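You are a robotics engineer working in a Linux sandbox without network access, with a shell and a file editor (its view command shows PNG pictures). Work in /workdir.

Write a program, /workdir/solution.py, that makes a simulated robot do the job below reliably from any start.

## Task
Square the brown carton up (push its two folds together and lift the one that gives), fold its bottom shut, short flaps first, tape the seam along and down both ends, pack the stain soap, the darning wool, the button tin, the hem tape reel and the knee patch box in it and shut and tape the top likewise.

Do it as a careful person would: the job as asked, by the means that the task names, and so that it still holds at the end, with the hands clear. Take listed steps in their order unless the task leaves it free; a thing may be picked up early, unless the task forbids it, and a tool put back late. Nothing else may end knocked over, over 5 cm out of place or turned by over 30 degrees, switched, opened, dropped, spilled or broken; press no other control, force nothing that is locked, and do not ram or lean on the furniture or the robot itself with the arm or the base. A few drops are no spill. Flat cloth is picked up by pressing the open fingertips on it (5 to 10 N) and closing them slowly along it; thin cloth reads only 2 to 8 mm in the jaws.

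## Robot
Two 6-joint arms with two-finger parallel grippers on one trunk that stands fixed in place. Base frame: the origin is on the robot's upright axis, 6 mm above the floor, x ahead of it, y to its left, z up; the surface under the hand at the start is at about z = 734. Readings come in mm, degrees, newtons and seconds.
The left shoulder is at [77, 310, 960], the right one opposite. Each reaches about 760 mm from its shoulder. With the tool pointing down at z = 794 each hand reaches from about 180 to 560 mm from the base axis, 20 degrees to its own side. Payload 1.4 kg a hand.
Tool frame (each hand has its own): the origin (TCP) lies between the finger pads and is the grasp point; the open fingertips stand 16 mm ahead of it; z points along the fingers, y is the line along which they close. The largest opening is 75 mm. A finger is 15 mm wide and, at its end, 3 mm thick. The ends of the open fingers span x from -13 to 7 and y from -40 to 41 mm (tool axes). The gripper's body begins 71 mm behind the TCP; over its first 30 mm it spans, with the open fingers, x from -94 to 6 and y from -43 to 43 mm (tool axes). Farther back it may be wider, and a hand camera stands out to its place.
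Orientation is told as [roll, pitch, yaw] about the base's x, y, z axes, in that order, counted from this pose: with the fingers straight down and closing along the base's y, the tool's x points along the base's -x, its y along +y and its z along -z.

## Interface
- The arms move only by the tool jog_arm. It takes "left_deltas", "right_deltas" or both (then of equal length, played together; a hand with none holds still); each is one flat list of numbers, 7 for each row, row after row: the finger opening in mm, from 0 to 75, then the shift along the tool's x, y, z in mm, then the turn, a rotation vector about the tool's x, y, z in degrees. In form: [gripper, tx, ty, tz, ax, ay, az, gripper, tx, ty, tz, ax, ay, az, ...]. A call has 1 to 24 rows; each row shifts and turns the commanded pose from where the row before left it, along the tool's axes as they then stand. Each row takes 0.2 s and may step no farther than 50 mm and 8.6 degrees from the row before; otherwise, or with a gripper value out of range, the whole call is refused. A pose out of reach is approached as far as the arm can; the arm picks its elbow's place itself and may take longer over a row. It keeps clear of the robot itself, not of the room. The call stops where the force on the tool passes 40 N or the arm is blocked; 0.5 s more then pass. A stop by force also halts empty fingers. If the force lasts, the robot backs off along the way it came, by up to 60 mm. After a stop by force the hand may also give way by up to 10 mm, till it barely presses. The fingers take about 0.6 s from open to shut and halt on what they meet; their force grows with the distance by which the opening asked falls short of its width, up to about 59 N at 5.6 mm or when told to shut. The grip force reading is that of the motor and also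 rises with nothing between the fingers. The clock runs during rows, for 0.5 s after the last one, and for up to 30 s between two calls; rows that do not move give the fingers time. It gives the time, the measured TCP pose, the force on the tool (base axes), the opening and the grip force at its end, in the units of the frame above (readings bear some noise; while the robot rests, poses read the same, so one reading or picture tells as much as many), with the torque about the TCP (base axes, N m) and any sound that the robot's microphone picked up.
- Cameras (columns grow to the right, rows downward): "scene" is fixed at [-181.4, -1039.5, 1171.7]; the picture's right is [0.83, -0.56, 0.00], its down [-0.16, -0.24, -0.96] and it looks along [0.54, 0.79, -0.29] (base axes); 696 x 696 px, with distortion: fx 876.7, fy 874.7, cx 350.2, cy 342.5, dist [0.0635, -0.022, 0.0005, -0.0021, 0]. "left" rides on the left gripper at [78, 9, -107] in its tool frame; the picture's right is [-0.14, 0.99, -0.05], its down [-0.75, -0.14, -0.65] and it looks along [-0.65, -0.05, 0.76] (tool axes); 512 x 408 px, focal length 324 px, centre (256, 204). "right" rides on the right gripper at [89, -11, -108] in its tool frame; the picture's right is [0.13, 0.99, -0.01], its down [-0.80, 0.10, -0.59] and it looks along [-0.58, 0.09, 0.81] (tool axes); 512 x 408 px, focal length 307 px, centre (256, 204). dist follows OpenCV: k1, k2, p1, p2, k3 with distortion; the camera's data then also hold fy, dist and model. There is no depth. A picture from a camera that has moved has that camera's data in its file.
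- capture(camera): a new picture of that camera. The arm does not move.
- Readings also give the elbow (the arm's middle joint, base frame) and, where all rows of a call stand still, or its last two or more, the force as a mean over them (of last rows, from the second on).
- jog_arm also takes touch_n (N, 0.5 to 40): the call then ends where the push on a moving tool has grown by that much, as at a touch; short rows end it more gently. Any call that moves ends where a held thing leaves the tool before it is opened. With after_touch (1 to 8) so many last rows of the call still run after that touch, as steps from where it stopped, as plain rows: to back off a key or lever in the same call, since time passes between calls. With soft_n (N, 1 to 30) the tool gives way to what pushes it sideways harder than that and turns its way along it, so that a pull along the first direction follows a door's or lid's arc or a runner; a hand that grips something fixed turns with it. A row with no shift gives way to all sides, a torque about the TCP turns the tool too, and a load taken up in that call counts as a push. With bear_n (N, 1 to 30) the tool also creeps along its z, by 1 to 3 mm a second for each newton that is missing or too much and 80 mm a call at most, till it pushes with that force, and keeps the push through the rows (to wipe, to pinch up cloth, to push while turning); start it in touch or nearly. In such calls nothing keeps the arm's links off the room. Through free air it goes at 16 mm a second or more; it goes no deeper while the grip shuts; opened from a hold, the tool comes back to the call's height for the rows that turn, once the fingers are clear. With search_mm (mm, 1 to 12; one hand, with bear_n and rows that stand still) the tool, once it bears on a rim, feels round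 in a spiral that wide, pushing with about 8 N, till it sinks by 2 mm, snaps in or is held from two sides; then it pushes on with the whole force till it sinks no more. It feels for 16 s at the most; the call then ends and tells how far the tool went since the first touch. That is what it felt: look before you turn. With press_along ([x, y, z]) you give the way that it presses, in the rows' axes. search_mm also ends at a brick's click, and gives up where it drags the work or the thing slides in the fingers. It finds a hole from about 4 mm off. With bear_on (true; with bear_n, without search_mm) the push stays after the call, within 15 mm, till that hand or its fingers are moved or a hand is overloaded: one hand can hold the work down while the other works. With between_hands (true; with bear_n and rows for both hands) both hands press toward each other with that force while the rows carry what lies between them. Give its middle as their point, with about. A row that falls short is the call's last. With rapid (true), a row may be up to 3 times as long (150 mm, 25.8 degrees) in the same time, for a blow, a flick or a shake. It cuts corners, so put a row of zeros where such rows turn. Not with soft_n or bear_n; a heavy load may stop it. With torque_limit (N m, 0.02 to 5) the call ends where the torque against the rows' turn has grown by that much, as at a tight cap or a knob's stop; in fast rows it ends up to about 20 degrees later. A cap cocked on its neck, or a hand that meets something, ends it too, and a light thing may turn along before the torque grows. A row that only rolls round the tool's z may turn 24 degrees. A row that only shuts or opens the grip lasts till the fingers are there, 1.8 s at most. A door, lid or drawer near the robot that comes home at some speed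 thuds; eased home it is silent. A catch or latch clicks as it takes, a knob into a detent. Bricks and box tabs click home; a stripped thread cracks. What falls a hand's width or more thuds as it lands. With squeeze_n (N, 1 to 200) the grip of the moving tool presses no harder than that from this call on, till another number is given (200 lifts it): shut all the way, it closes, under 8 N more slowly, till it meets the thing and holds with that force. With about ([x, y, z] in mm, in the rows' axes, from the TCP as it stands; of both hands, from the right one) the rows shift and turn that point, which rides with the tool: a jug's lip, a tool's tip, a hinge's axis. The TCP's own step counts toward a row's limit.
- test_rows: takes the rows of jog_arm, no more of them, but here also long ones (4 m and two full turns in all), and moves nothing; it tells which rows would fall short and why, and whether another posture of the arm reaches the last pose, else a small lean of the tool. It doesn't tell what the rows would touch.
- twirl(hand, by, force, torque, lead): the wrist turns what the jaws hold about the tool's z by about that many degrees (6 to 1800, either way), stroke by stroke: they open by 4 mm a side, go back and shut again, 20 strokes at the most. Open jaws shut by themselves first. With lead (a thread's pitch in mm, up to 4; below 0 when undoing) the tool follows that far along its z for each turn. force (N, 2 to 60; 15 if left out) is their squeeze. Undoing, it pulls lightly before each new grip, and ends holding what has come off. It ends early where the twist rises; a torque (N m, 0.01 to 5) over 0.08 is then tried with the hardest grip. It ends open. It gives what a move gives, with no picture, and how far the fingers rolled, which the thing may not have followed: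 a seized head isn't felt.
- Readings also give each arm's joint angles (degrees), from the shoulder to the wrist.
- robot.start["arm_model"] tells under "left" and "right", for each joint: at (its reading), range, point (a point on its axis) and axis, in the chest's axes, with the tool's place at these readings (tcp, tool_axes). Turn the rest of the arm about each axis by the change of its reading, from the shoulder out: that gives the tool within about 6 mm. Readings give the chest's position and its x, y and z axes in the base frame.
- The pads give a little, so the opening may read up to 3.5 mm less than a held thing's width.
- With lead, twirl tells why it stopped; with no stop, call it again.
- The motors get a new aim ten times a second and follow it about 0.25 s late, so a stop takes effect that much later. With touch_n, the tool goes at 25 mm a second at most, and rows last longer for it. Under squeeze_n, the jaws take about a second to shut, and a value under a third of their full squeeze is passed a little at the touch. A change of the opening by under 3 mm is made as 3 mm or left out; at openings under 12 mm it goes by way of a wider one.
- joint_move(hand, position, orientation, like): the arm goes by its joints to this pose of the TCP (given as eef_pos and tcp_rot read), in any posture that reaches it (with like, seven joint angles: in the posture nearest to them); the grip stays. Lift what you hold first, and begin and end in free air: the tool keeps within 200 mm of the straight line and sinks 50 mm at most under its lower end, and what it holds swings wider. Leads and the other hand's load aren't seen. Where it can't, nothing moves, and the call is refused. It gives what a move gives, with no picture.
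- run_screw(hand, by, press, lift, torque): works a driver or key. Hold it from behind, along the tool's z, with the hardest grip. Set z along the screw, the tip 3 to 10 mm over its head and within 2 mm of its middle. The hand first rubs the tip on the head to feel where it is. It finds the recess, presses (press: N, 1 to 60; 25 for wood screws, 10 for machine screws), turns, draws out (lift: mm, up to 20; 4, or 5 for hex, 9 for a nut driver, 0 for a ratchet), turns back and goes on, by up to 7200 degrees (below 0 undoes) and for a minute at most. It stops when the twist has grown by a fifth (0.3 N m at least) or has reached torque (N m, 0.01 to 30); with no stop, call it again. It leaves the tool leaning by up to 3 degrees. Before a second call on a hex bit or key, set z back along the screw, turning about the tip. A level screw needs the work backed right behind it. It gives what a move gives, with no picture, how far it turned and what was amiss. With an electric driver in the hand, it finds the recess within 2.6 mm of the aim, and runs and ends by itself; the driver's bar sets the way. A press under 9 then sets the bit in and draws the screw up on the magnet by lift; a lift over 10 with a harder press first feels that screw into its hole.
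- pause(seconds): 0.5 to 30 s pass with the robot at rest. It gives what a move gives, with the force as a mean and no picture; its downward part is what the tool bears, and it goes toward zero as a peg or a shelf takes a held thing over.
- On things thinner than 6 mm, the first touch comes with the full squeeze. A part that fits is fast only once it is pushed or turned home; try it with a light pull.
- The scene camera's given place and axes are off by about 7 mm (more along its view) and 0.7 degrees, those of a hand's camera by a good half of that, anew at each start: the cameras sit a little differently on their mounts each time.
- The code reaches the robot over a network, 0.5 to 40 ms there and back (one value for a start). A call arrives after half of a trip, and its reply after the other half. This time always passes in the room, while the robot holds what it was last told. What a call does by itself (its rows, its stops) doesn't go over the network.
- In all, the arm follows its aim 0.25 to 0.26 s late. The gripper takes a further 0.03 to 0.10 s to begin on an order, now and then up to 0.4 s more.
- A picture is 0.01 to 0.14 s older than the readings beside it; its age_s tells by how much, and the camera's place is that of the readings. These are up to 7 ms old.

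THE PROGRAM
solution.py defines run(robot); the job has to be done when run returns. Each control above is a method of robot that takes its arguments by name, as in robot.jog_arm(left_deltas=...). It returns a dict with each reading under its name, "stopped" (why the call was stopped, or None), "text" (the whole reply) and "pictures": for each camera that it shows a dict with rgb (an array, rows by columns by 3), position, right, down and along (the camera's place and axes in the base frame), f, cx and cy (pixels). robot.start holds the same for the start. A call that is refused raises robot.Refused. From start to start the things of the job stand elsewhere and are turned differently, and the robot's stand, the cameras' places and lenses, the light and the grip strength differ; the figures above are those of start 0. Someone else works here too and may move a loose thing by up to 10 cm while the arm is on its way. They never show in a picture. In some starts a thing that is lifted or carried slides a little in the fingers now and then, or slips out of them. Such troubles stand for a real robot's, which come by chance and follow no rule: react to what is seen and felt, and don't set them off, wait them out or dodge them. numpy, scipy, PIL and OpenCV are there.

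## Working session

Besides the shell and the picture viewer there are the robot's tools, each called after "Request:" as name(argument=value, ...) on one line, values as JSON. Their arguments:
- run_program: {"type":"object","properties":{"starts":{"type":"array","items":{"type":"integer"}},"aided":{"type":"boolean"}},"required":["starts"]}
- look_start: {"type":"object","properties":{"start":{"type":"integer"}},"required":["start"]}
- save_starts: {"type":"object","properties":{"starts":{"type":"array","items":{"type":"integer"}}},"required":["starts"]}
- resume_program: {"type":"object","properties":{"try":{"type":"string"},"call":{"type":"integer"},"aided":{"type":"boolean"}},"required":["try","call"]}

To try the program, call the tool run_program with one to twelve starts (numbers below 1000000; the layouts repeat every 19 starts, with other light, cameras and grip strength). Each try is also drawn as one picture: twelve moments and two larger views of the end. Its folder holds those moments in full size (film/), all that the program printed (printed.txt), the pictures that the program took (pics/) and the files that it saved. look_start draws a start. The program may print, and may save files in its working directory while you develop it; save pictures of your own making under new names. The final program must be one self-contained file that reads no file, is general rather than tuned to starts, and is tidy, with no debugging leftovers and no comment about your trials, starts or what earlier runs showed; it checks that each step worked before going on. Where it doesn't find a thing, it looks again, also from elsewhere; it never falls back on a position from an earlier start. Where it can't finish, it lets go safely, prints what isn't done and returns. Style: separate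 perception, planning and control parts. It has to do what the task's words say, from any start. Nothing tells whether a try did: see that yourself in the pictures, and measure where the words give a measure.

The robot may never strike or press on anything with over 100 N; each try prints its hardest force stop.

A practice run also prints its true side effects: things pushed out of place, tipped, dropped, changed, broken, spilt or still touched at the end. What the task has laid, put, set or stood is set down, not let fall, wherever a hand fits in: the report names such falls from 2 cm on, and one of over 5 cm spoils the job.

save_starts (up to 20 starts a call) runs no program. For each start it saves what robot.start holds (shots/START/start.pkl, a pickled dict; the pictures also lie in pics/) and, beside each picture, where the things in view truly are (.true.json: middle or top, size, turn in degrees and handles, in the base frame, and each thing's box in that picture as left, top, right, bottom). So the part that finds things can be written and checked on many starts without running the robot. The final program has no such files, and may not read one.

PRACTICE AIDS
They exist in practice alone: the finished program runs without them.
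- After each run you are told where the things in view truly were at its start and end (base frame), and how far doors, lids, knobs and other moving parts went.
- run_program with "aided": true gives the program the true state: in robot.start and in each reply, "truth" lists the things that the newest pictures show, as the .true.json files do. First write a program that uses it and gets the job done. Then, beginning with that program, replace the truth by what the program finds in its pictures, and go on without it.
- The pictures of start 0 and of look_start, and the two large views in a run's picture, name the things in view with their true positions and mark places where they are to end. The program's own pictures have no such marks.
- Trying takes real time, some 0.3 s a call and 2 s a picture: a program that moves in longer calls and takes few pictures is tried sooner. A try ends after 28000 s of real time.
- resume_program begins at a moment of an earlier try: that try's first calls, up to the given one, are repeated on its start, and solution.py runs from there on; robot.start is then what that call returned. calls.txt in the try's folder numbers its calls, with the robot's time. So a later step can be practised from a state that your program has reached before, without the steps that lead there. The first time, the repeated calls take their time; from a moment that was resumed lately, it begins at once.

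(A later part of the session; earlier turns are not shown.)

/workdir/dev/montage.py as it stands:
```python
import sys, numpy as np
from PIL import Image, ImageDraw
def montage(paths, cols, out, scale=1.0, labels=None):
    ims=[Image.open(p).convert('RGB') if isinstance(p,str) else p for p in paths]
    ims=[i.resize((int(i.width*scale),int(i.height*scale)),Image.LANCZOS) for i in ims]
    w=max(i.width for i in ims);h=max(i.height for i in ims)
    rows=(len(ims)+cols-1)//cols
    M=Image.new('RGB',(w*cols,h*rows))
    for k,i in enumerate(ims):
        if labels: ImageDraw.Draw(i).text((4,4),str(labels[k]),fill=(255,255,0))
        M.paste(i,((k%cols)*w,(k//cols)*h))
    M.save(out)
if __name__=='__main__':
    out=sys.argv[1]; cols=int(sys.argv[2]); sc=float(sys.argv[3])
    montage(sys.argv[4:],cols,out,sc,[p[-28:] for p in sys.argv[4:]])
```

```bash
cd /workdir && cat src/82_things.py
```

```text
# ============================================================== control: taking and laying down

def steadying(arm):
    """The level push that makes up for what the tool lacks of its aim."""
    return at_most(arm.spring(arm.miss * (1 - Z)), 2) * (1 - Z)


def take(bench, thing, pick):
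    """Centre the open fingers over a thing by the hand's own camera, bring them down round it, grip and lift."""
    arm, closing = bench.arms[pick.hand], axis(pick.way[0], 'y') * (1 - Z)
    bench.go(arm.hand, pick.way[-1], pick.opening)
    off = place(bench.glance(thing, arm.hand).pose @ pick.grip) - place(thing.pose @ pick.grip)
    way = shift(.8 * closing * (closing @ off)) @ pick.way
    bench.move(arm.hand, way[-2:0:-1], pace=8, rest=1)
    bench.move(arm.hand, push=steadying(arm), rows=2)
    bench.move(arm.hand, way[0], pace=6, rest=1)
    bench.move(arm.hand, push=at_most(arm.push + arm.spring(arm.miss), 3), rows=2)
    if arm.miss[2] < -9 or norm(arm.miss[:2]) > 10:
        raise Trouble(f'the fingers did not get round the {thing.name}')
    bench.scene.unsettled.add(thing.name)
    arm.pinching = True
    bench.move(arm.hand, opening=0, push=0 * Z, rows=4, rest=4, squeeze_n=thing.squeeze)
    if abs(arm.gap - thing.width) > 7:
        raise Trouble(f'the fingers missed the {thing.name}')
    arm.pinching = False
    arm.held = thing.moved(shift(place(inv(arm.pose) @ arm.aim) * (1 - Y)) @ inv(pick.grip))
    for share in (.5, 1):
        arm.weight = share * thing.weight
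        bench.move(arm.hand, between(*way[:2], share / 4), rows=2)
    bench.move(arm.hand, way[1:])


def lay_down(bench, arm, way, opening):
    """Follow the way backward till the held thing bears on what lies under it, let go and come out again."""
    bench.go(arm.hand, way[-1])
    bench.move(arm.hand, way[-2:0:-1], pace=8)
    steady = steadying(arm)
    bench.move(arm.hand, way[0], push=steady, pace=5)
    arm.weight = 0
    bench.move(arm.hand, push=steady - 3.5 * Z, rows=3, rest=1)
    if arm.miss[2] < -18:
        arm.weight = arm.held.weight
        bench.move(arm.hand, way[1:], push=0 * Z)
        raise Trouble(f'the {arm.held.name} met something on its way down')
    bench.scene.things[arm.held.name] = arm.held.moved(level(arm.load.pose))
    bench.scene.unsettled.discard(arm.held.name)
    bench.move(arm.hand, shift(-arm.miss * Z) @ way[0], push=steady, rows=2)
    arm.held = None
    bench.move(arm.hand, opening=opening, rows=1, rest=4)
    bench.move(arm.hand, way[1:], push=0 * Z, pace=8)


def put_back(bench, arm):
    """Lay what a hand holds where it was taken from."""
    for _ in range(3):
        if arm.held:
            try:
                bench.check_grip(arm)
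                lay_down(bench, arm, plan_putting_back(bench.scene, arm.hand, arm.held), wide_opening(arm.held))
            except Trouble as trouble:
                print(f'Setback: {trouble}.')
                bench.back_off([arm.hand])


def empty_the_hands(bench):
    for arm in bench.arms.values():
        put_back(bench, arm)
        if arm.held:
            raise Trouble(f'the {arm.held.name} could not be laid down')


# ============================================================== control: taping

class Strip:
    """One strip of tape, as the gun's roller lays it."""

    def __init__(self, bench):
        self.bench, self.arm, self.lid = bench, bench.right, bench.scene.carton.lid
        self.skew = plan_skew(bench.scene, inv(self.arm.held.pose))[0]
        self.bias = np.zeros(3)     # makes up for what drags the roller off its way
        self.rips = 0               # how often the tape was heard to unwind before it parted
        self.laid_to = np.zeros(3)  # where the roller was at the last of these
        self.arm.point = apply(self.arm.held.pose, ROLLER)

    @property
    def running(self):
        """Whether the tape was heard to unwind since it last parted; it parts and takes anew across older tape."""
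        return self.bench.heard.rfind('rip') > self.bench.heard.rfind('snap')

    @property
    def roller(self):
        return apply(inv(self.lid), self.arm.tip)

    def roll_along(self, *course):
        arm, axes = self.arm, self.lid[:3, :3]
        for roll in course:
            outward = axes @ (Z if roll.up > 5 else X * np.sign(roll.along))
            drawing = 0 if roll.draw is None else 2.3 * axes @ vec(cos(roll.draw), 0, sin(roll.draw))
            self.bench.move('right', hand_at(self.lid, roll, self.skew, arm.held),
                            push=drawing - roll.press * outward + self.bias, pace=5, rows=2)
            rips = self.bench.heard.partition('snap')[0].count('rip')
            if rips != self.rips:
                self.rips, self.laid_to = rips, self.roller
            beyond = outward * (arm.miss @ outward) * (roll.press > 0)
            self.bias = at_most(.85 * self.bias + .6 * arm.spring(arm.miss - beyond), 3)
            if roll.press > 6:      # the roller feels where the carton truly is
                self.lid = shift(-at_most(.7 * beyond, 3)) @ self.lid


def hold_the_long_flaps(bench):
    carton = bench.scene.carton
    tool, opening = plan_straddle(bench.scene)
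    angles = np.linspace(min(carton.upper[1], carton.upper[3]), 90, 6)
    shut = carton.folded(range(4), 90)
    bench.approach(shut, left=(tool(angles[0], 25), min(opening(angles[0]) + 15, 75)))
    bench.move('left', tool(angles[0]), pace=6)
    if norm(bench.left.miss) > 22:
        raise Trouble('the fingers did not get onto the long flaps')
    bench.move('left', tool(angles[1:]), opening(angles[1:]), fading(-Z, 3, 6, 9, 12, 14), pace=4, rows=3)
    bench.move('left', push=-19 * Z, rows=3)
    if bench.left.miss[2] < -30:
        raise Trouble('the long flaps do not lie flat')
    bench.scene.adopt(shut)


def hold_against(bench, along):
    """The left hand, bearing on the lid, pushes this hard along the seam to take up the roller's push."""
    down = 19 - max(along, 0)       # its wrist bears no more
    bench.move('left', push=along * axis(bench.scene.carton.lid, 'x') - down * Z, rows=2)


def tape_the_far_end(bench):
    """Roll up the far end, harder each time, till the tape takes; gives the strip."""
    for harder in (0, 2, 4):
        strip = Strip(bench)
        strip.roll_along(*ONTO_FAR_END)
        hold_against(bench, -2 - harder)
        bench.heard = ''
        for roll in UP_FAR_END:
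            if roll.up < -25 or strip.running:
                strip.roll_along(roll._replace(press=roll.press + harder))
        hold_against(bench, 0)
        if strip.running:
            return strip
        strip.roll_along(READY)
        bench.check_grip(bench.right)
    raise Trouble('the tape does not take on the far end')


def tape_the_lid(bench, strip):
    """Round the corner and along the seam; the left hand steps aside once the roller holds the flaps."""
    lid, bench.heard = bench.scene.carton.lid, ''
    strip.roll_along(*ROUND_CORNER)
    if bench.right.miss[2] > 14:        # the roller has slipped off the corner, so the carton stands nearer
        strip.lid, strip.bias = strip.lid @ shift(15, 0, 3), 0 * Z
        strip.roll_along(*ROUND_CORNER)
    strip.roll_along(*ONTO_LID)
    if not strip.running:
        raise Trouble('the tape parted too soon')
    bench.move('left', push=0 * Z, rows=3)
    bench.move('left', shift(15 * (Z + axis(lid, 'x') - axis(lid, 'y'))) @ bench.left.aim, rows=3)
    bench.move('left', shift(18 * Z + np.outer((45, 0), axis(lid, 'x'))) @ beside_seam(lid), 0)
    bench.move('left', beside_seam(lid), pace=5)
    bench.move('left', push=-19 * Z, rows=4)
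    for roll in ALONG_SEAM:     # pressed beyond the lid's end, the roller would plunge
        strip.roll_along(roll if strip.roller[0] < 99 else roll._replace(press=0))


def tape_the_near_end(bench, strip):
    """Round the corner, down the end, harder where no tape comes off, and tilt the gun till its blade cuts."""
    strip.roll_along(*ONTO_NEAR_END)
    harder = 0
    hold_against(bench, 2)
    for roll in DOWN_NEAR_END:
        strip.roll_along(roll._replace(press=roll.press + harder))
        if strip.laid_to[2] - strip.roller[2] > 23 and 'snap' not in bench.heard:
            harder += 1.5
            strip.roll_along(roll._replace(press=roll.press + harder))
    for roll in CUTTING:
        strip.roll_along(roll)
        if not strip.running:
            break
    strip.roll_along(roll._replace(along=142, press=0, draw=None), *AWAY)
    if strip.laid_to[2] > -27 or 'snap' not in bench.heard:
        raise Trouble('the tape was not heard to run down the near end and to part there')


def take_the_gun(bench):
    """Take it where it lies; it is to go back to its first place, unless someone has moved it from there."""
    scene, gun = bench.scene, bench.scene.things[GUN]
    if scene.gun_at_rest is None or GUN not in scene.unsettled and apart(gun, scene.gun_at_rest) > 45:
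        scene.gun_at_rest = gun
    way = plan_way_up(scene, 'right', gun, gun.pose @ GUN_GRIP)
    take(bench, gun, Pick('right', way, GUN_GRIP, wide_opening(gun)))
    scene.things[GUN] = scene.gun_at_rest


def bring_the_gun(bench):
    """Carry the gun to the far end; if it slips or slides far in the fingers, lay it back and take it anew."""
    scene, right = bench.scene, bench.right
    for tried in range(4):
        try:
            bench.locate(GUN)
            bench.pursue(take_the_gun)
            bench.go('right', hand_at(scene.carton.lid, READY, plan_skew(scene)[0], right.held))
            if (bench.check_grip(right) or tried) and sits_well(right.held):
                return
            print('Setback: the gun does not sit well in the fingers.')
        except Trouble as trouble:
            print(f'Setback: {trouble}.')
            bench.back_off(['right'])
        put_back(bench, right)
        if right.held or not bench.left.push.any():
            break
    raise Trouble('the gun was not brought to the carton')


def tape_the_seam(bench):
    """Hold the flaps down, take the gun, tape, and lay the gun back at its place."""
    scene = bench.scene
    hold_the_long_flaps(bench)
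    try:
        bring_the_gun(bench)
        strip = tape_the_far_end(bench)
        tape_the_lid(bench, strip)
        tape_the_near_end(bench, strip)
    finally:
        scene.doubts = [scene.carton, scene.carton.folded(LONG, SPRUNG_BACK)]
        bench.back_off()
        put_back(bench, bench.right)


# ============================================================== control: packing

def fetch(bench, thing):
    """Take a thing with the right hand; where that would be a strain, first bring it to a handier place."""
    scene, tilt = bench.scene, stowing_tilt(thing)
    pick = plan_pick(scene, 'right', thing, tilt)
    if pick and (not pick.strained or thing.name in scene.offered):
        scene.offered.discard(thing.name)
        scene.picked_at[thing.name].append(place(thing.pose))
        take(bench, thing, pick)
    else:
        scene.offered.add(thing.name)
        pick, way = plan_handing_on(scene, thing, tilt)
        take(bench, thing, pick)
        lay_down(bench, bench.arms[pick.hand], way, wide_opening(thing))


def stow(bench):
    """Lay what the right hand holds at its place in the carton."""
    scene, right, name = bench.scene, bench.right, bench.right.held.name
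    bench.go('right', plan_stowing(scene, right.held)[-1])
    bench.check_grip(right)
    scene.carton = set_down(bench.glance(scene.carton, 'right', within=18), scene.floor)
    lay_down(bench, right, plan_stowing(scene, right.held), right.held.width + 8)
    with suppress(Trouble):     # the walls may hide it, but it was felt to rest at its place
        bench.locate(name)


def pack(bench, name):
    """Bring one of the goods a step nearer to its place in the carton."""
    if bench.left.held:
        put_back(bench, bench.left)
    elif bench.right.held:
        stow(bench)
    elif not bench.scene.packed(bench.locate(name)):
        fetch(bench, bench.scene.things[name])


def take_stock(bench):
    """Find the carton anew, and the goods that lie outside it."""
    bench.watch()
    held = [arm.held.name for arm in bench.arms.values() if arm.held]
    for name in GOODS:
        if name not in held and not bench.scene.holds(bench.scene.things[name]):
            with suppress(Trouble):
                bench.locate(name)
```

```bash
cd /workdir && cat src/75_bench.py && cat src/80_carton.py
```

```text
# ============================================================== control: getting about and looking

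VANTAGES = ({'left': (115, 40, 500), 'right': (-135, 48, 420)}, {'left': (140, 55, 420), 'right': (-175, 55, 420)},
            {'left': (90, 35, 420), 'right': (-100, 45, 420)})


class Moved(Trouble):
    """A thing is no longer where a move was planned for."""


class Bench(Motion):
    """Moves the arms round what is known of the scene, and looks to keep that knowledge fresh."""

    def __init__(self, robot):
        super().__init__(robot)
        self.left, self.right = self.arms.values()
        self.scene = None
        self.at_work = ()
        self.wary = True

    @property
    def carried(self):
        return [block for arm in self.arms.values() if arm.held for block in arm.load.blocks()]

    def space(self, hand, opening=None):
        arm = self.arms[hand]
        if self.scene is None:
            return replace(unseen_space(hand), other=self.other_arm(hand))
        blocks = self.scene.blocks(arm.held and arm.held.name) + self.scene.carton.blocks()
        return Space(hand, arm.balls(arm.gap if opening is None else opening), self.scene.floor, blocks,
                     self.other_arm(hand))

    def make_room(self, hand, poses, margin):
        """Park the other arm if it is idle and in the way of these poses."""
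        other = self.arms[OTHER[hand]]
        space, q = replace(self.space(hand), floor=0, blocks=[]), inverse(hand, poses)
        in_the_way = np.any(space.clearance(q) < np.minimum(replace(space, other=None).clearance(q), margin))
        if in_the_way and other.hand not in self.at_work and not other.push.any():
            self.park(other.hand)

    def move(self, hand, poses=None, opening=None, push=None, **timing):
        if poses is not None:
            self.make_room(hand, poses, 18)
        self.play({hand: Move(poses, opening, push)}, **timing)

    def go(self, hand, goal, opening=None):
        self.make_room(hand, goal, 25)
        self.travel(self.space(hand, opening), goal, opening)

    def park(self, hand):
        self.travel(self.space(hand), forward(hand, PARKED[hand]))

    def back_off(self, hands=HANDS):
        """Stop pushing, let go of what is only pinched and draw the hands out of whatever they are in."""
        self.at_work = HANDS
        for hand in hands:
            arm = self.arms[hand]
            arm.point, pressing = TIP, arm.push[2] < -12
            if arm.emptied:
                self.scene.things[arm.held.name] = self.scene.resting(arm.load)
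                arm.held, arm.weight = None, 0
            if norm(arm.miss) > 12:
                arm.restart_aim()
            with suppress(Trouble):
                if arm.pinching or arm.push.any():
                    self.move(hand, opening=min(arm.gap + 27, 75) if arm.pinching else None, push=0 * Z, rows=4)
                arm.pinching = False
                if self.space(hand).clearance(arm.joints) < 10:
                    direction = Z if arm.held or pressing else unit(.3 * Z - axis(arm.aim, 'z'))
                    self.move(hand, way_out(self.space(hand), arm.aim, direction, (20, 20, 20))[1:], pace=14)
        self.at_work = ()

    def survey(self):
        """Look at the table from many postures, to calibrate the arms and to find everything."""
        views = []
        for seed in range(3):
            for hand, arm in self.arms.items():
                self.park(OTHER[hand])
                for pose in survey_postures(self.space(hand), arm.mount, arm.joints, 14, seed):
                    self.go(hand, pose, 75)
                    views.append(self.view(hand))
            errors = calibrate(views)
            self.scene = errors and find_scene([view.corrected(errors[view.hand]) for view in views])
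            if self.scene:
                for hand, arm in self.arms.items():
                    arm.correct(errors[hand])
                return
        raise Trouble('the things of the job were not found')

    def face(self, hand, target, azimuth, elevation, distance):
        """Turn a hand's camera on the target; a hand that is well placed for it stays where it is."""
        arm = self.arms[hand]
        space = replace(self.space(hand, 75), other=None)
        pose = plan_look(space, arm.mount, target, azimuth, elevation, distance, arm.aim)
        if pose is not arm.aim:
            self.go(hand, pose, None if arm.held else 75)

    def watch(self):
        """Come clear of the carton and find it anew with both cameras."""
        guesses = self.scene.doubts or [self.scene.carton]
        target, views = place(guesses[0].pose), []
        self.back_off()
        for vantage in VANTAGES:
            for hand in reversed(HANDS):
                self.face(hand, target, *vantage[hand])
            views += [self.view(hand) for hand in HANDS]
            found = find_carton(views, self.scene, guesses, self.carried)
            if found:
                self.scene.adopt(found)
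                return found
        raise Trouble('the carton was not found')

    def look_for(self, guess, reach):
        """A camera goes round a place till it shows the thing there; None if it does not."""
        inside, views = self.scene.holds(guess), []
        hand = 'left' if guess.pose[1, 3] > -100 else 'right'
        bearing = atan2(*(SHOULDER[hand] - place(guess.pose))[1::-1])
        for turned, elevation, distance in ((0, 65, 300), (40, 55, 380), (-40, 55, 380)):
            self.face(hand, place(guess.pose), bearing + turned, elevation + 22 * inside, distance)
            views.append(self.view(hand))
            found = find_thing(views, self.scene, guess, reach)
            if found:
                return found
        return None

    def locate(self, name):
        """Find a thing anew: where it was or, unless it is packed, round about."""
        thing = self.scene.things[name]
        searches = [(thing, 32)] if self.scene.holds(thing) else []
        if not searches or name in self.scene.unsettled:
            searches += [(thing.moved(shift(160 * way) @ thing.pose), 125) for way in (0 * Z, Y, -Y, X, -X)]
        for search in searches:
            found = self.look_for(*search)
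            if found:
                self.scene.things[name] = found
                return found
        raise Trouble(f'the {name} was not found')

    def glance(self, body, *hands, within=NOTICED):
        """See that a body is still there; a glance that a full look has just proved wrong is not heeded again."""
        wary, self.wary = self.wary, True
        seen = still_there([self.view(hand) for hand in hands], self.scene, body, self.carried) if wary else body
        if not seen or apart(seen, body) > within:
            self.wary = apart(body, self.watch() if body.name == CARTON else self.locate(body.name)) > NOTICED
            raise Moved(f'the {body.name} may have moved')
        return seen

    def check_grip(self, arm):
        """See how what a hand holds sits in its fingers; tells whether it was seen."""
        seen = find_held([self.view(arm.hand)], arm.load)
        if seen:
            arm.held = seen.moved(inv(arm.pose) @ seen.pose)
        return seen is not None

    def approach(self, expected, **goals):
        """Bring hands to poses and openings beside the carton, and see that it is still there."""
        for hand, (pose, opening) in goals.items():
            self.go(hand, pose, opening)
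            self.at_work += (hand,)
        self.glance(self.scene.carton, *HANDS)
        self.scene.doubts = [expected, self.scene.carton]

    def pinch(self, hand):
        self.arms[hand].pinching = True
        self.move(hand, opening=0, rows=4, rest=2, squeeze_n=200)
        if not 1 < self.arms[hand].gap < 12:
            raise Trouble('the fingers missed the flap')

    def unpinch(self, hand, opening):
        self.move(hand, opening=opening, rows=2, rest=1)
        self.arms[hand].pinching = False

    def pursue(self, act, *details):
        """Begin a move anew as long as what it is aimed at turns out to have moved."""
        for _ in range(4):
            with suppress(Moved):
                return act(self, *details)
        raise Trouble('things keep moving')

    def attempt(self, act, *details):
        """Try a move on the carton and look at what came of it; tells whether the move ran to its end."""
        ended = False
        try:
            self.pursue(act, *details)
            ended = True
        except Trouble as trouble:
            print(f'Setback: {trouble}.')
        self.watch()
        return ended

    def until(self, done, act, *details, tries=3):
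        """Repeat a move till the carton is seen to be as wanted."""
        for _ in range(tries):
            if not done(self.scene.carton):
                self.attempt(act, *details)
        if not done(self.scene.carton):
            raise Trouble(f"could not {act.__name__.replace('_', ' ')}")
# ============================================================== control: working the carton

def fading(push, *shares):
    return push * vec(*shares)[:, None]


def pin_the_lower_layer(bench, ledge):
    """From the table, bring the left fingertips up to the upper layer's edge and down on the strip under it."""
    left, table = bench.left, bench.left.tip[2]
    low = table - bench.scene.carton.left_fold[2, 3]
    height = low + 6.5
    for _ in range(4):
        bench.move('left', ledge(vec(-135, -129), height), push=0 * Z, rows=2, rest=1)
        bench.move('left', ledge(-116, height + .7 * np.clip(left.miss[2], -5, 5)), rows=4)
        bench.move('left', ledge(-116, low + 3), push=-4 * Z, rows=4)
        on_top, before_it = left.tip[2] > table + 7, norm(left.miss[:2]) > 10
        if not (on_top or before_it):
            bench.move('left', push=-13 * Z, rows=5)
            return
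        height += -2 if on_top else 3
        bench.move('left', ledge(vec(-120, -135), low + 15), push=0 * Z, rows=2)
    raise Trouble('the lower layer was not caught')


def lift_the_fold(bench):
    """Pin the lower layer, push the right fold toward the left one and lift it, so that the carton stays ajar."""
    scene, left, right = bench.scene, bench.left, bench.right
    ledge, ramp, fold = plan_ledge(scene), plan_lift(scene), scene.carton.left_fold
    across, ajar = axis(fold, 'x'), over(scene.carton.corner, 5)
    bench.approach(scene.carton.lying(fold, 18), right=(ramp(0, 10, 30), WIDE_FORK), left=(ledge(-136, 25), 0))
    left.point, right.point = LEDGE_CORNER, OUTER_TIP
    bench.play({'left': Move(ledge(-136, 0), push=-2 * Z), 'right': Move(ramp(0, 10, -2), push=-2 * Z)}, pace=6, rest=1)
    right_low = right.tip[2] - fold[2, 3] - 1.5
    pin_the_lower_layer(bench, ledge)
    pinned = left.tip[2]
    bench.move('right', ramp(ajar, -3, right_low + 4.5), push=-across, pace=4)
    bench.play({'left': Move(push=3 * across - 13 * Z),
                'right': Move(ramp(ajar, -6, right_low + 3), push=-5.5 * across)},
               rows=4)
    lift = 0
    for corner in np.maximum((3, 8, 14, 21, 29, 38, 47), ajar + 3):
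        inward = np.interp(corner, (30, 58), (5.5, 4.5)) * across
        lift = np.clip(lift + .3 * right.miss[2] + (corner < 15), -2, 4)
        bench.play({'left': Move(push=.6 * inward - 13 * Z),
                    'right': Move(ramp(corner, -6, right_low), push=lift * Z - inward)}, pace=6, rows=3)
        if norm(right.miss) > 28 or left.tip[2] > pinned + 6:
            break
    bench.wait(3)
    bench.move('right', ramp(corner * vec(.83, .66, .5, .35), -6), push=fading(right.push, .6, .3, 0, 0), pace=6)
    bench.move('left', push=-2 * Z, rows=3)
    bench.move('right', ramp(.35 * corner, 16, 6))
    bench.move('left', ledge(vec(-132, -138), vec(9, 30)), push=0 * Z)


def push_the_folds_together(bench):
    """Open the carton well past square, so that it springs back to square."""
    scene, left, right = bench.scene, bench.left, bench.right
    on_left, on_right, fold, squared = plan_squaring(scene)
    ajar = scene.carton.corner
    bench.approach(squared, right=(on_right(ajar, 33, 30), FORK), left=(on_left(ajar, 0, 30), 0))
    right.point = INNER_TIP
    bench.play({'left': Move(on_left(ajar), push=-2 * Z), 'right': Move(on_right(ajar, 33), push=-.5 * Z)}, pace=6)
    low = -left.miss[2]

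    def push(corner, left_push, right_push):
        bench.play({'left': Move(on_left(corner, 0, low), push=left_push),
                    'right': Move(on_right(corner), push=right_push)}, pace=6, rows=3)

    across = axis(fold(ajar), 'x')
    push(ajar, across - 2 * Z, -2 * across - .7 * Z)
    left_bias = right_bias = 0 * Z
    for corner in (ajar + 6, ajar + 13, *np.arange(108, ajar + 19, -11.5)[::-1]):
        slope = WIDTH * sin(corner) / (LENGTH - 15 + WIDTH * cos(corner))
        turning = min((corner - ajar) / 4, np.interp(corner, (25, 100), (2.6, 4.2)))
        squeeze, across = turning / (sin(corner) - slope * cos(corner)), axis(fold(corner), 'x')
        backing, planted = squeeze * (1 - .3 * slope) - right_bias @ across, corner < PLANTED_TO + 6
        push(corner, backing * across - 2 * planted * Z + left_bias, right_bias - squeeze * (across + slope * Z))
        if max(norm(left.miss), norm(right.miss)) > 40:
            raise Trouble('the folds did not give')
        if not planted:
            left_bias = left_bias + .5 * left.spring(left.miss)
        right_bias = right_bias + .5 * right.spring(right.miss)

    def onward(corner):
        return Z * cos(corner) - across * sin(corner)

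    def bearing_down(corner, turning):
        return (Z + .2 * across) * np.clip(turning / ((Z + .2 * across) @ onward(corner)), -12, 0)

    turning = right.push @ onward(corner)
    push(corner, 0 * Z, bearing_down(corner, turning))
    scene.carton = scene.carton.lying(fold(corner), corner)
    bench.move('left', way_out(bench.space('left'), left.aim, -axis(left.aim, 'z'), (30, 30)))
    bench.park('left')
    for corner in (116, 124, 132, 138):
        bench.move('right', on_right(corner), push=bearing_down(corner, max(turning, 2)), pace=6, rows=3)
        turning += .1 * right.miss @ onward(corner)
    bench.move('right', on_right(np.linspace(125, 75, 6)), push=fading(right.push, .85, .7, .5, .2, 0, 0), pace=6)
    bench.move('right', on_right(75, 10, 30))


def open_the_carton(bench):
    act = lift_the_fold if bench.scene.carton.corner < 14 else push_the_folds_together
    act(bench)


def stand_the_carton_up(bench):
    way_in, poses, stood = plan_standing(bench.scene)
    bench.approach(stood, right=(way_in[0], 60))
    bench.move('right', np.r_[way_in[1:], poses[:1]], rest=1)
    bench.pinch('right')
    bench.move('right', poses[1:], rows=3)
    bench.unpinch('right', 40)
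    bench.scene.carton = stood
    bench.move('right', way_out(bench.space('right'), poses[-1], Z, (25, 30)), pace=8)


def slide_the_carton(bench, x, y, yaw):
    way_in, poses, slid = plan_slide(bench.scene, x, y, yaw)
    bench.approach(slid, right=(way_in[0], 40))
    bench.move('right', way_in[1], pace=8)
    bench.pinch('right')
    bench.move('right', poses[1:], pace=12, rest=2)
    bench.unpinch('right', 40)
    bench.move('right', poses[-1] @ inv(way_in[1]) @ way_in[0])


def fold_a_short_flap(bench, k):
    """Bend it in a pinch, then press it on, always downward, so that the carton does not slide."""
    carton, right = bench.scene.carton, bench.right
    tool, first = plan_fold(bench.scene, k), min(carton.upper[k], PINCHED_TO)

    def down(angle):
        outward = np.interp(angle, (20, 48, 57, 90, 130), (0, .33, .22, 0, -.25))
        return -Z - outward[..., None] * axis(carton.wall(k), 'y')

    bench.approach(replace(carton.folded([k], 82), corner=90), right=(tool(first, 30), 40))
    bench.move('right', tool(first), pace=8)
    bench.pinch('right')
    angles = np.linspace(first, PINCHED_TO, 6)[1:]
    bench.move('right', tool(angles), push=fading(down(angles), 3, 4, 5, 6, 7), pace=6, rest=1)
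    angles = np.linspace(PINCHED_TO + 1, PRESSED_TO, 13)
    bench.move('right', tool(angles[0]), fold_gap(angles[0]), rest=2)
    right.pinching = False
    for angle in angles[1:]:
        bench.move('right', tool(angle), fold_gap(angle), np.clip(.7 - right.force[2], 5, 11) * down(angle),
                   pace=12, rows=2)
        if norm(right.miss) > 24:
            break
    bench.wait(8)
    back = tool(angle - vec(15, 30, 45), turned_as=angle)
    bench.move('right', np.r_[back, shift(20 * Z) @ back[-1:]], push=fading(right.push, .55, .2, 0, 0), pace=6)


def crease_a_short_flap(bench, k):
    """Squeeze it toward its wall, so that it stays down and lets the long flaps pass."""
    carton, tool = bench.scene.carton, plan_tuck(bench.scene, k)
    angles = np.linspace(carton.upper[k], 135, 4)
    bench.approach(carton.folded([k], 90), right=(tool(angles[0], 25), 75))
    bench.move('right', tool(angles), tuck_gap(angles), fading(-Z, 0, 2, 3, 3.5), pace=6, rest=1)
    if norm(bench.right.miss) < 20:
        bench.move('right', opening=tuck_gap(TUCKED_TO), push=-2.5 * Z, rows=4, squeeze_n=14)
        bench.wait(5)
        bench.move('right', opening=tuck_gap(135), rows=2)
    angles = vec(115, 95, 85)
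    bench.move('right', tool(angles, vec(0, 0, 30)), tuck_gap(angles), fading(-Z, 1, 0, 0), pace=8)


def break_a_long_crease(bench, k):
    """Bend a long flap in a pinch; unbroken, its crease is so stiff that a push would shift the carton."""
    carton, tool = bench.scene.carton, plan_breaking(bench.scene, k)
    angles = np.linspace(carton.upper[k], BROKEN_AT, 6)
    down = -Z - np.outer(np.interp(angles[1:], (20, BROKEN_AT), (0, .2)), axis(carton.wall(k), 'y'))
    bench.approach(carton.folded([k], BROKEN_REST), right=(tool(angles[0], 40), 40))
    bench.move('right', tool(angles[0]), pace=8)
    bench.pinch('right')
    bench.move('right', tool(angles[1:]), push=fading(down, 5, 7, 8, 8, 8), pace=6, rest=10)
    bench.move('right', tool(np.linspace(BROKEN_AT, BROKEN_REST, 4)[1:]), push=fading(-Z, 5, 2, 0), pace=6)
    bench.unpinch('right', 30)
    bench.move('right', tool(BROKEN_REST, 40))


def fold_the_long_flaps(bench):
    """Push both in at once, so that the pushes balance."""
    carton = bench.scene.carton
    flaps = side_flaps(carton)
    tools = {hand: plan_long_flap(bench.scene, hand) for hand in reversed(HANDS)}
    first = {hand: carton.upper[k] for hand, k in flaps.items()}

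    def bending(hand, angle):
        return -np.interp(angle - first[hand], (0, 26), (0, 6)) * axis(carton.flap(flaps[hand], angle), 'y')

    bench.approach(carton.folded(LONG, SPRUNG_BACK),
                   **{hand: (tool(first[hand], 25), 0) for hand, tool in tools.items()})
    bench.play({hand: Move(tool(first[hand])) for hand, tool in tools.items()}, pace=6)
    reached = dict(first)
    for share in np.linspace(.1, 1, 10):
        moves = {}
        for hand, arm in bench.arms.items():
            angle = first[hand] + share * (88 - first[hand])
            push = arm.push + .7 * arm.spring(arm.miss) + bending(hand, angle) - bending(hand, reached[hand])
            moves[hand], reached[hand] = Move(tools[hand](angle), push=at_most(push, 13)), angle
        bench.play(moves, pace=4, rows=2)
        if max(norm(arm.miss) for arm in bench.arms.values()) > 35:
            raise Trouble('the long flaps jam')
    bench.wait(6)
    bench.play({hand: Move(tool(vec(70, 55, 45, 40), vec(0, 0, 0, 20)), push=fading(bench.arms[hand].push, .5, 0, 0, 0))
                for hand, tool in tools.items()}, pace=6)


def turn_the_carton_over(bench):
    """Lift it between the fingertips of both hands and roll them till its closed end is down."""
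    course, tools, upturned = plan_turning_over(bench.scene)
    bias, last = {hand: 0 * Z for hand in HANDS}, len(course) - 1

    def hold(k, squeeze, lift=0, off=0, **timing):
        across = axis(course[k], 'y')
        bench.play({hand: Move(tools[hand](k, off), push=lift * Z - side * squeeze * across + bias[hand])
                    for hand, side in zip(HANDS, (1, -1))}, **timing)
        for hand, arm in bench.arms.items():
            back = arm.spring(arm.miss - across * (arm.miss @ across))
            bias[hand] = at_most(.7 * bias[hand] + .3 * (back - across * (back @ across)), squeeze / 4 + .01)

    bench.approach(upturned, **{hand: (tools[hand](0, 25), 0) for hand in reversed(HANDS)})
    hold(0, 1, pace=6)
    hold(0, 7.5, rows=5)
    for k in range(1, last):
        hold(k, 7.5, .5, pace=7)
        if norm(bench.left.tip - bench.right.tip) < WIDTH - 10:
            raise Trouble('the carton slipped')
    hold(last, 7, -1, pace=6)
    hold(last, 3, -2, rows=5)
    hold(last, 0, rows=4)
    hold(last, 0, off=25, pace=6)
```

```bash
cd /workdir && ls runs | tail -30; for s in 235 241 245; do echo == $s; cat runs/116_start$s/printed.txt; ls runs/116_start$s; ls runs/116_start$s/pics | wc -l; done; cat dev/ends.py; cat dev/pp.py
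```

```text
113_start221
113_start222
113_start223
113_start224
113_start225
114_start223
115_start215
115_start217
115_start223
115_start226
115_start227
115_start228
115_start229
115_start230
115_start231
115_start232
115_start233
115_start234
116_start235
116_start236
116_start237
116_start238
116_start239
116_start240
116_start241
116_start242
116_start243
116_start244
116_start245
116_start246
== 235
Setback: the fingers missed the darning wool.
Setback: the fingers missed the darning wool.
Setback: the fingers missed the darning wool.
Setback: the fingers missed the darning wool.
Setback: the fingers missed the darning wool.
Setback: the fingers missed the darning wool.
Setback: the fingers missed the darning wool.
Setback: the fingers missed the darning wool.
Setback: the fingers missed the darning wool.
Setback: the fingers missed the darning wool.
Setback: the fingers missed the darning wool.
Setback: the fingers missed the darning wool.
Setback: the fingers missed the darning wool.
Not done: pack the goods, fold the top shut, tape the top (the darning wool is not in the carton).
calls.txt
film
film.png
pics
printed.txt
solution.py
408
== 241
Setback: the tape was not heard to run down the near end and to part there.
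Setback: the right arm cannot reach.
Setback: the right arm cannot reach.
Setback: the right arm cannot reach.
Setback: the right arm cannot reach.
Setback: the gun was not brought to the carton.
Setback: the right arm cannot reach.
Setback: the right arm cannot reach.
Setback: the right arm cannot reach.
Setback: the right arm cannot reach.
Setback: the gun was not brought to the carton.
Not done: tape the top (the tape does not hold).
calls.txt
film
film.png
pics
printed.txt
solution.py
400
== 245
Setback: no place was found to hand the stain soap on.
Setback: no place was found to hand the stain soap on.
Setback: no place was found to hand the stain soap on.
Setback: no place was found to hand the stain soap on.
Setback: no place was found to hand the stain soap on.
Setback: no place was found to hand the stain soap on.
Setback: no place was found to hand the stain soap on.
The carton is packed and sealed.
calls.txt
film
film.png
pics
printed.txt
solution.py
440
"""far end of the seam after each taping, unaided runs: ends.py RUNGLOB"""
import sys,glob,os,json,numpy as np
sys.path.insert(0,'/workdir/dev')
from montage import *
ims=[];lab=[]
for d in sorted(glob.glob('/workdir/runs/'+sys.argv[1])):
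    L=[l.split() for l in open(d+'/calls.txt') if l[0].isdigit()]
    cap=[int(l[0]) for l in L if l[3]=='capture']
    fs=sorted(glob.glob(d+'/pics/*.png'),key=lambda f:int(os.path.basename(f).split('_')[0]))[3:]
    for k in range(1,len(cap)-2):
        if cap[k]-cap[k-1]>38 and 'right' in fs[k] and 'right' in fs[k-2]:
            f=fs[k+1];j=json.load(open(f[:-3]+'json'));im=Image.open(f).convert('RGB')
            p=np.array([545,-190,917 if cap[k]<600 else 842])-j['position'];u,v=[j['f']*(p@j[a])/(p@j['along'])+j[c] for a,c in(('right','cx'),('down','cy'))]
            ims.append(im.crop((u-80,v-60,u+80,v+60)).rotate(180).resize((240,180),Image.LANCZOS));lab.append('%s %d'%(d[-3:],cap[k]))
montage(ims,6,'/workdir/view/a.png',1,lab)
"""pp.py RUN_startN cols width first last : montage of the program's pictures"""
import sys,glob,os
sys.path.insert(0,'/workdir/dev')
from montage import *
d,c,w,a,b=sys.argv[1],*map(int,sys.argv[2:6])
fs=sorted(glob.glob('/workdir/runs/'+d+'/pics/*.png'),key=lambda f:int(os.path.basename(f).split('_')[0]))
fs=[f for f in fs if a<=int(os.path.basename(f).split('_')[0])<=b]
ims=[Image.open(f).rotate(180).resize((w,w*408//512),Image.LANCZOS) for f in fs]
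montage(ims,c,'/workdir/view/a.png',1,[os.path.basename(f) for f in fs])
```

```bash
cd /workdir && ls runs/116_start235/pics | grep png | sort -n | tail -5; tail -80 runs/116_start235/calls.txt | cut -c1-200; python3 dev/pp.py 116_start235 4 380 180 203
```

```text
862_left.png
863_right.png
865_left.png
867_left.png
869_left.png
731 1494.7 s jog_arm
732 1495.7 s jog_arm
733 1497.6 s jog_arm
734 1498.6 s jog_arm
735 1500.7 s jog_arm
736 1502.3 s jog_arm
737 1504.1 s jog_arm
738 1509.7 s jog_arm
739 1514.9 s jog_arm
740 1518.7 s jog_arm
741 1518.7 s capture
742 1518.8 s capture
743 1522.5 s jog_arm
744 1522.5 s capture
745 1525.5 s jog_arm
746 1525.6 s capture
747 1529.1 s jog_arm
748 1529.1 s capture
749 1532.3 s jog_arm
750 1532.3 s capture
751 1537.7 s jog_arm
752 1537.7 s capture
753 1539.7 s jog_arm
754 1540.7 s jog_arm
755 1542.6 s jog_arm
756 1543.5 s jog_arm
757 1546.3 s jog_arm
758 1548.3 s jog_arm
759 1552.9 s jog_arm
760 1552.9 s capture
761 1552.9 s capture
762 1556.6 s jog_arm
763 1556.7 s capture
764 1560.1 s jog_arm
765 1560.2 s capture
766 1564.0 s jog_arm
767 1564.1 s capture
768 1567.3 s jog_arm
769 1567.3 s capture
770 1572.0 s jog_arm
771 1577.3 s jog_arm
772 1577.3 s capture
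773 1579.3 s jog_arm
774 1580.3 s jog_arm
775 1582.3 s jog_arm
776 1583.2 s jog_arm
777 1585.4 s jog_arm
778 1587.1 s jog_arm
779 1592.7 s jog_arm
780 1593.6 s jog_arm
781 1597.4 s jog_arm
782 1597.5 s capture
783 1597.5 s capture
784 1601.0 s jog_arm
785 1601.0 s capture
786 1604.3 s jog_arm
787 1604.3 s capture
788 1607.8 s jog_arm
789 1607.8 s capture
790 1611.1 s jog_arm
791 1611.1 s capture
792 1616.4 s jog_arm
793 1616.5 s capture
794 1618.5 s jog_arm
795 1619.5 s jog_arm
796 1621.4 s jog_arm
797 1622.3 s jog_arm
798 1624.5 s jog_arm
799 1626.2 s jog_arm
800 1630.7 s jog_arm
801 1630.7 s capture
802 1630.8 s capture
803 1634.5 s jog_arm
804 1634.5 s capture
805 1638.0 s jog_arm
806 1638.0 s capture
807 1641.7 s jog_arm
808 1641.7 s capture
809 1646.7 s jog_arm
810 1651.1 s jog_arm
```

View /workdir/view/a.png

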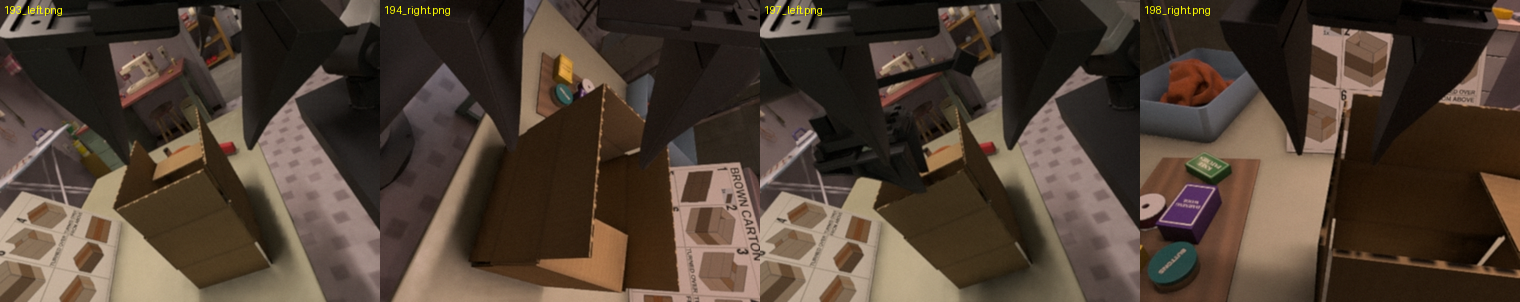

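```bash
cd /workdir && ls runs/116_start235/pics | grep png | sort -n | awk -F_ '$1>480' | tr '\n' ' '; python3 dev/pp.py 116_start235 4 400 555 640
```

```text
487_left.png 491_right.png 503_right.png 504_right.png 515_right.png 519_left.png 522_left.png 525_left.png 542_left.png 544_left.png 549_right.png 560_left.png 561_right.png 563_left.png 565_left.png 567_left.png 569_left.png 571_left.png 575_right.png 587_left.png 588_right.png 590_left.png 592_left.png 594_left.png 596_left.png 598_left.png 600_left.png 609_left.png 610_right.png 612_left.png 614_left.png 616_left.png 618_left.png 620_left.png 623_right.png 633_left.png 634_right.png 636_left.png 638_left.png 640_left.png 642_left.png 645_left.png 647_left.png 655_left.png 656_right.png 658_left.png 660_left.png 662_left.png 664_left.png 666_left.png 669_right.png 680_left.png 681_right.png 683_left.png 685_left.png 687_left.png 689_left.png 691_left.png 695_right.png 706_right.png 707_right.png 719_right.png 723_left.png 725_left.png 734_left.png 735_right.png 737_left.png 739_left.png 741_left.png 743_left.png 746_right.png 758_left.png 759_right.png 761_left.png 763_left.png 765_left.png 767_left.png 769_left.png 777_left.png 778_right.png 780_left.png 782_left.png 784_left.png 786_left.png 790_right.png 801_left.png 802_right.png 804_left.png 806_left.png 808_left.png 810_left.png 812_left.png 820_left.png 821_right.png 823_left.png 825_left.png 827_left.png 830_left.png 833_right.png 843_left.png 844_right.png 846_left.png 848_left.png 850_left.png 852_left.png 854_left.png 862_left.png 863_right.png 865_left.png 867_left.png 869_left.png 
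```

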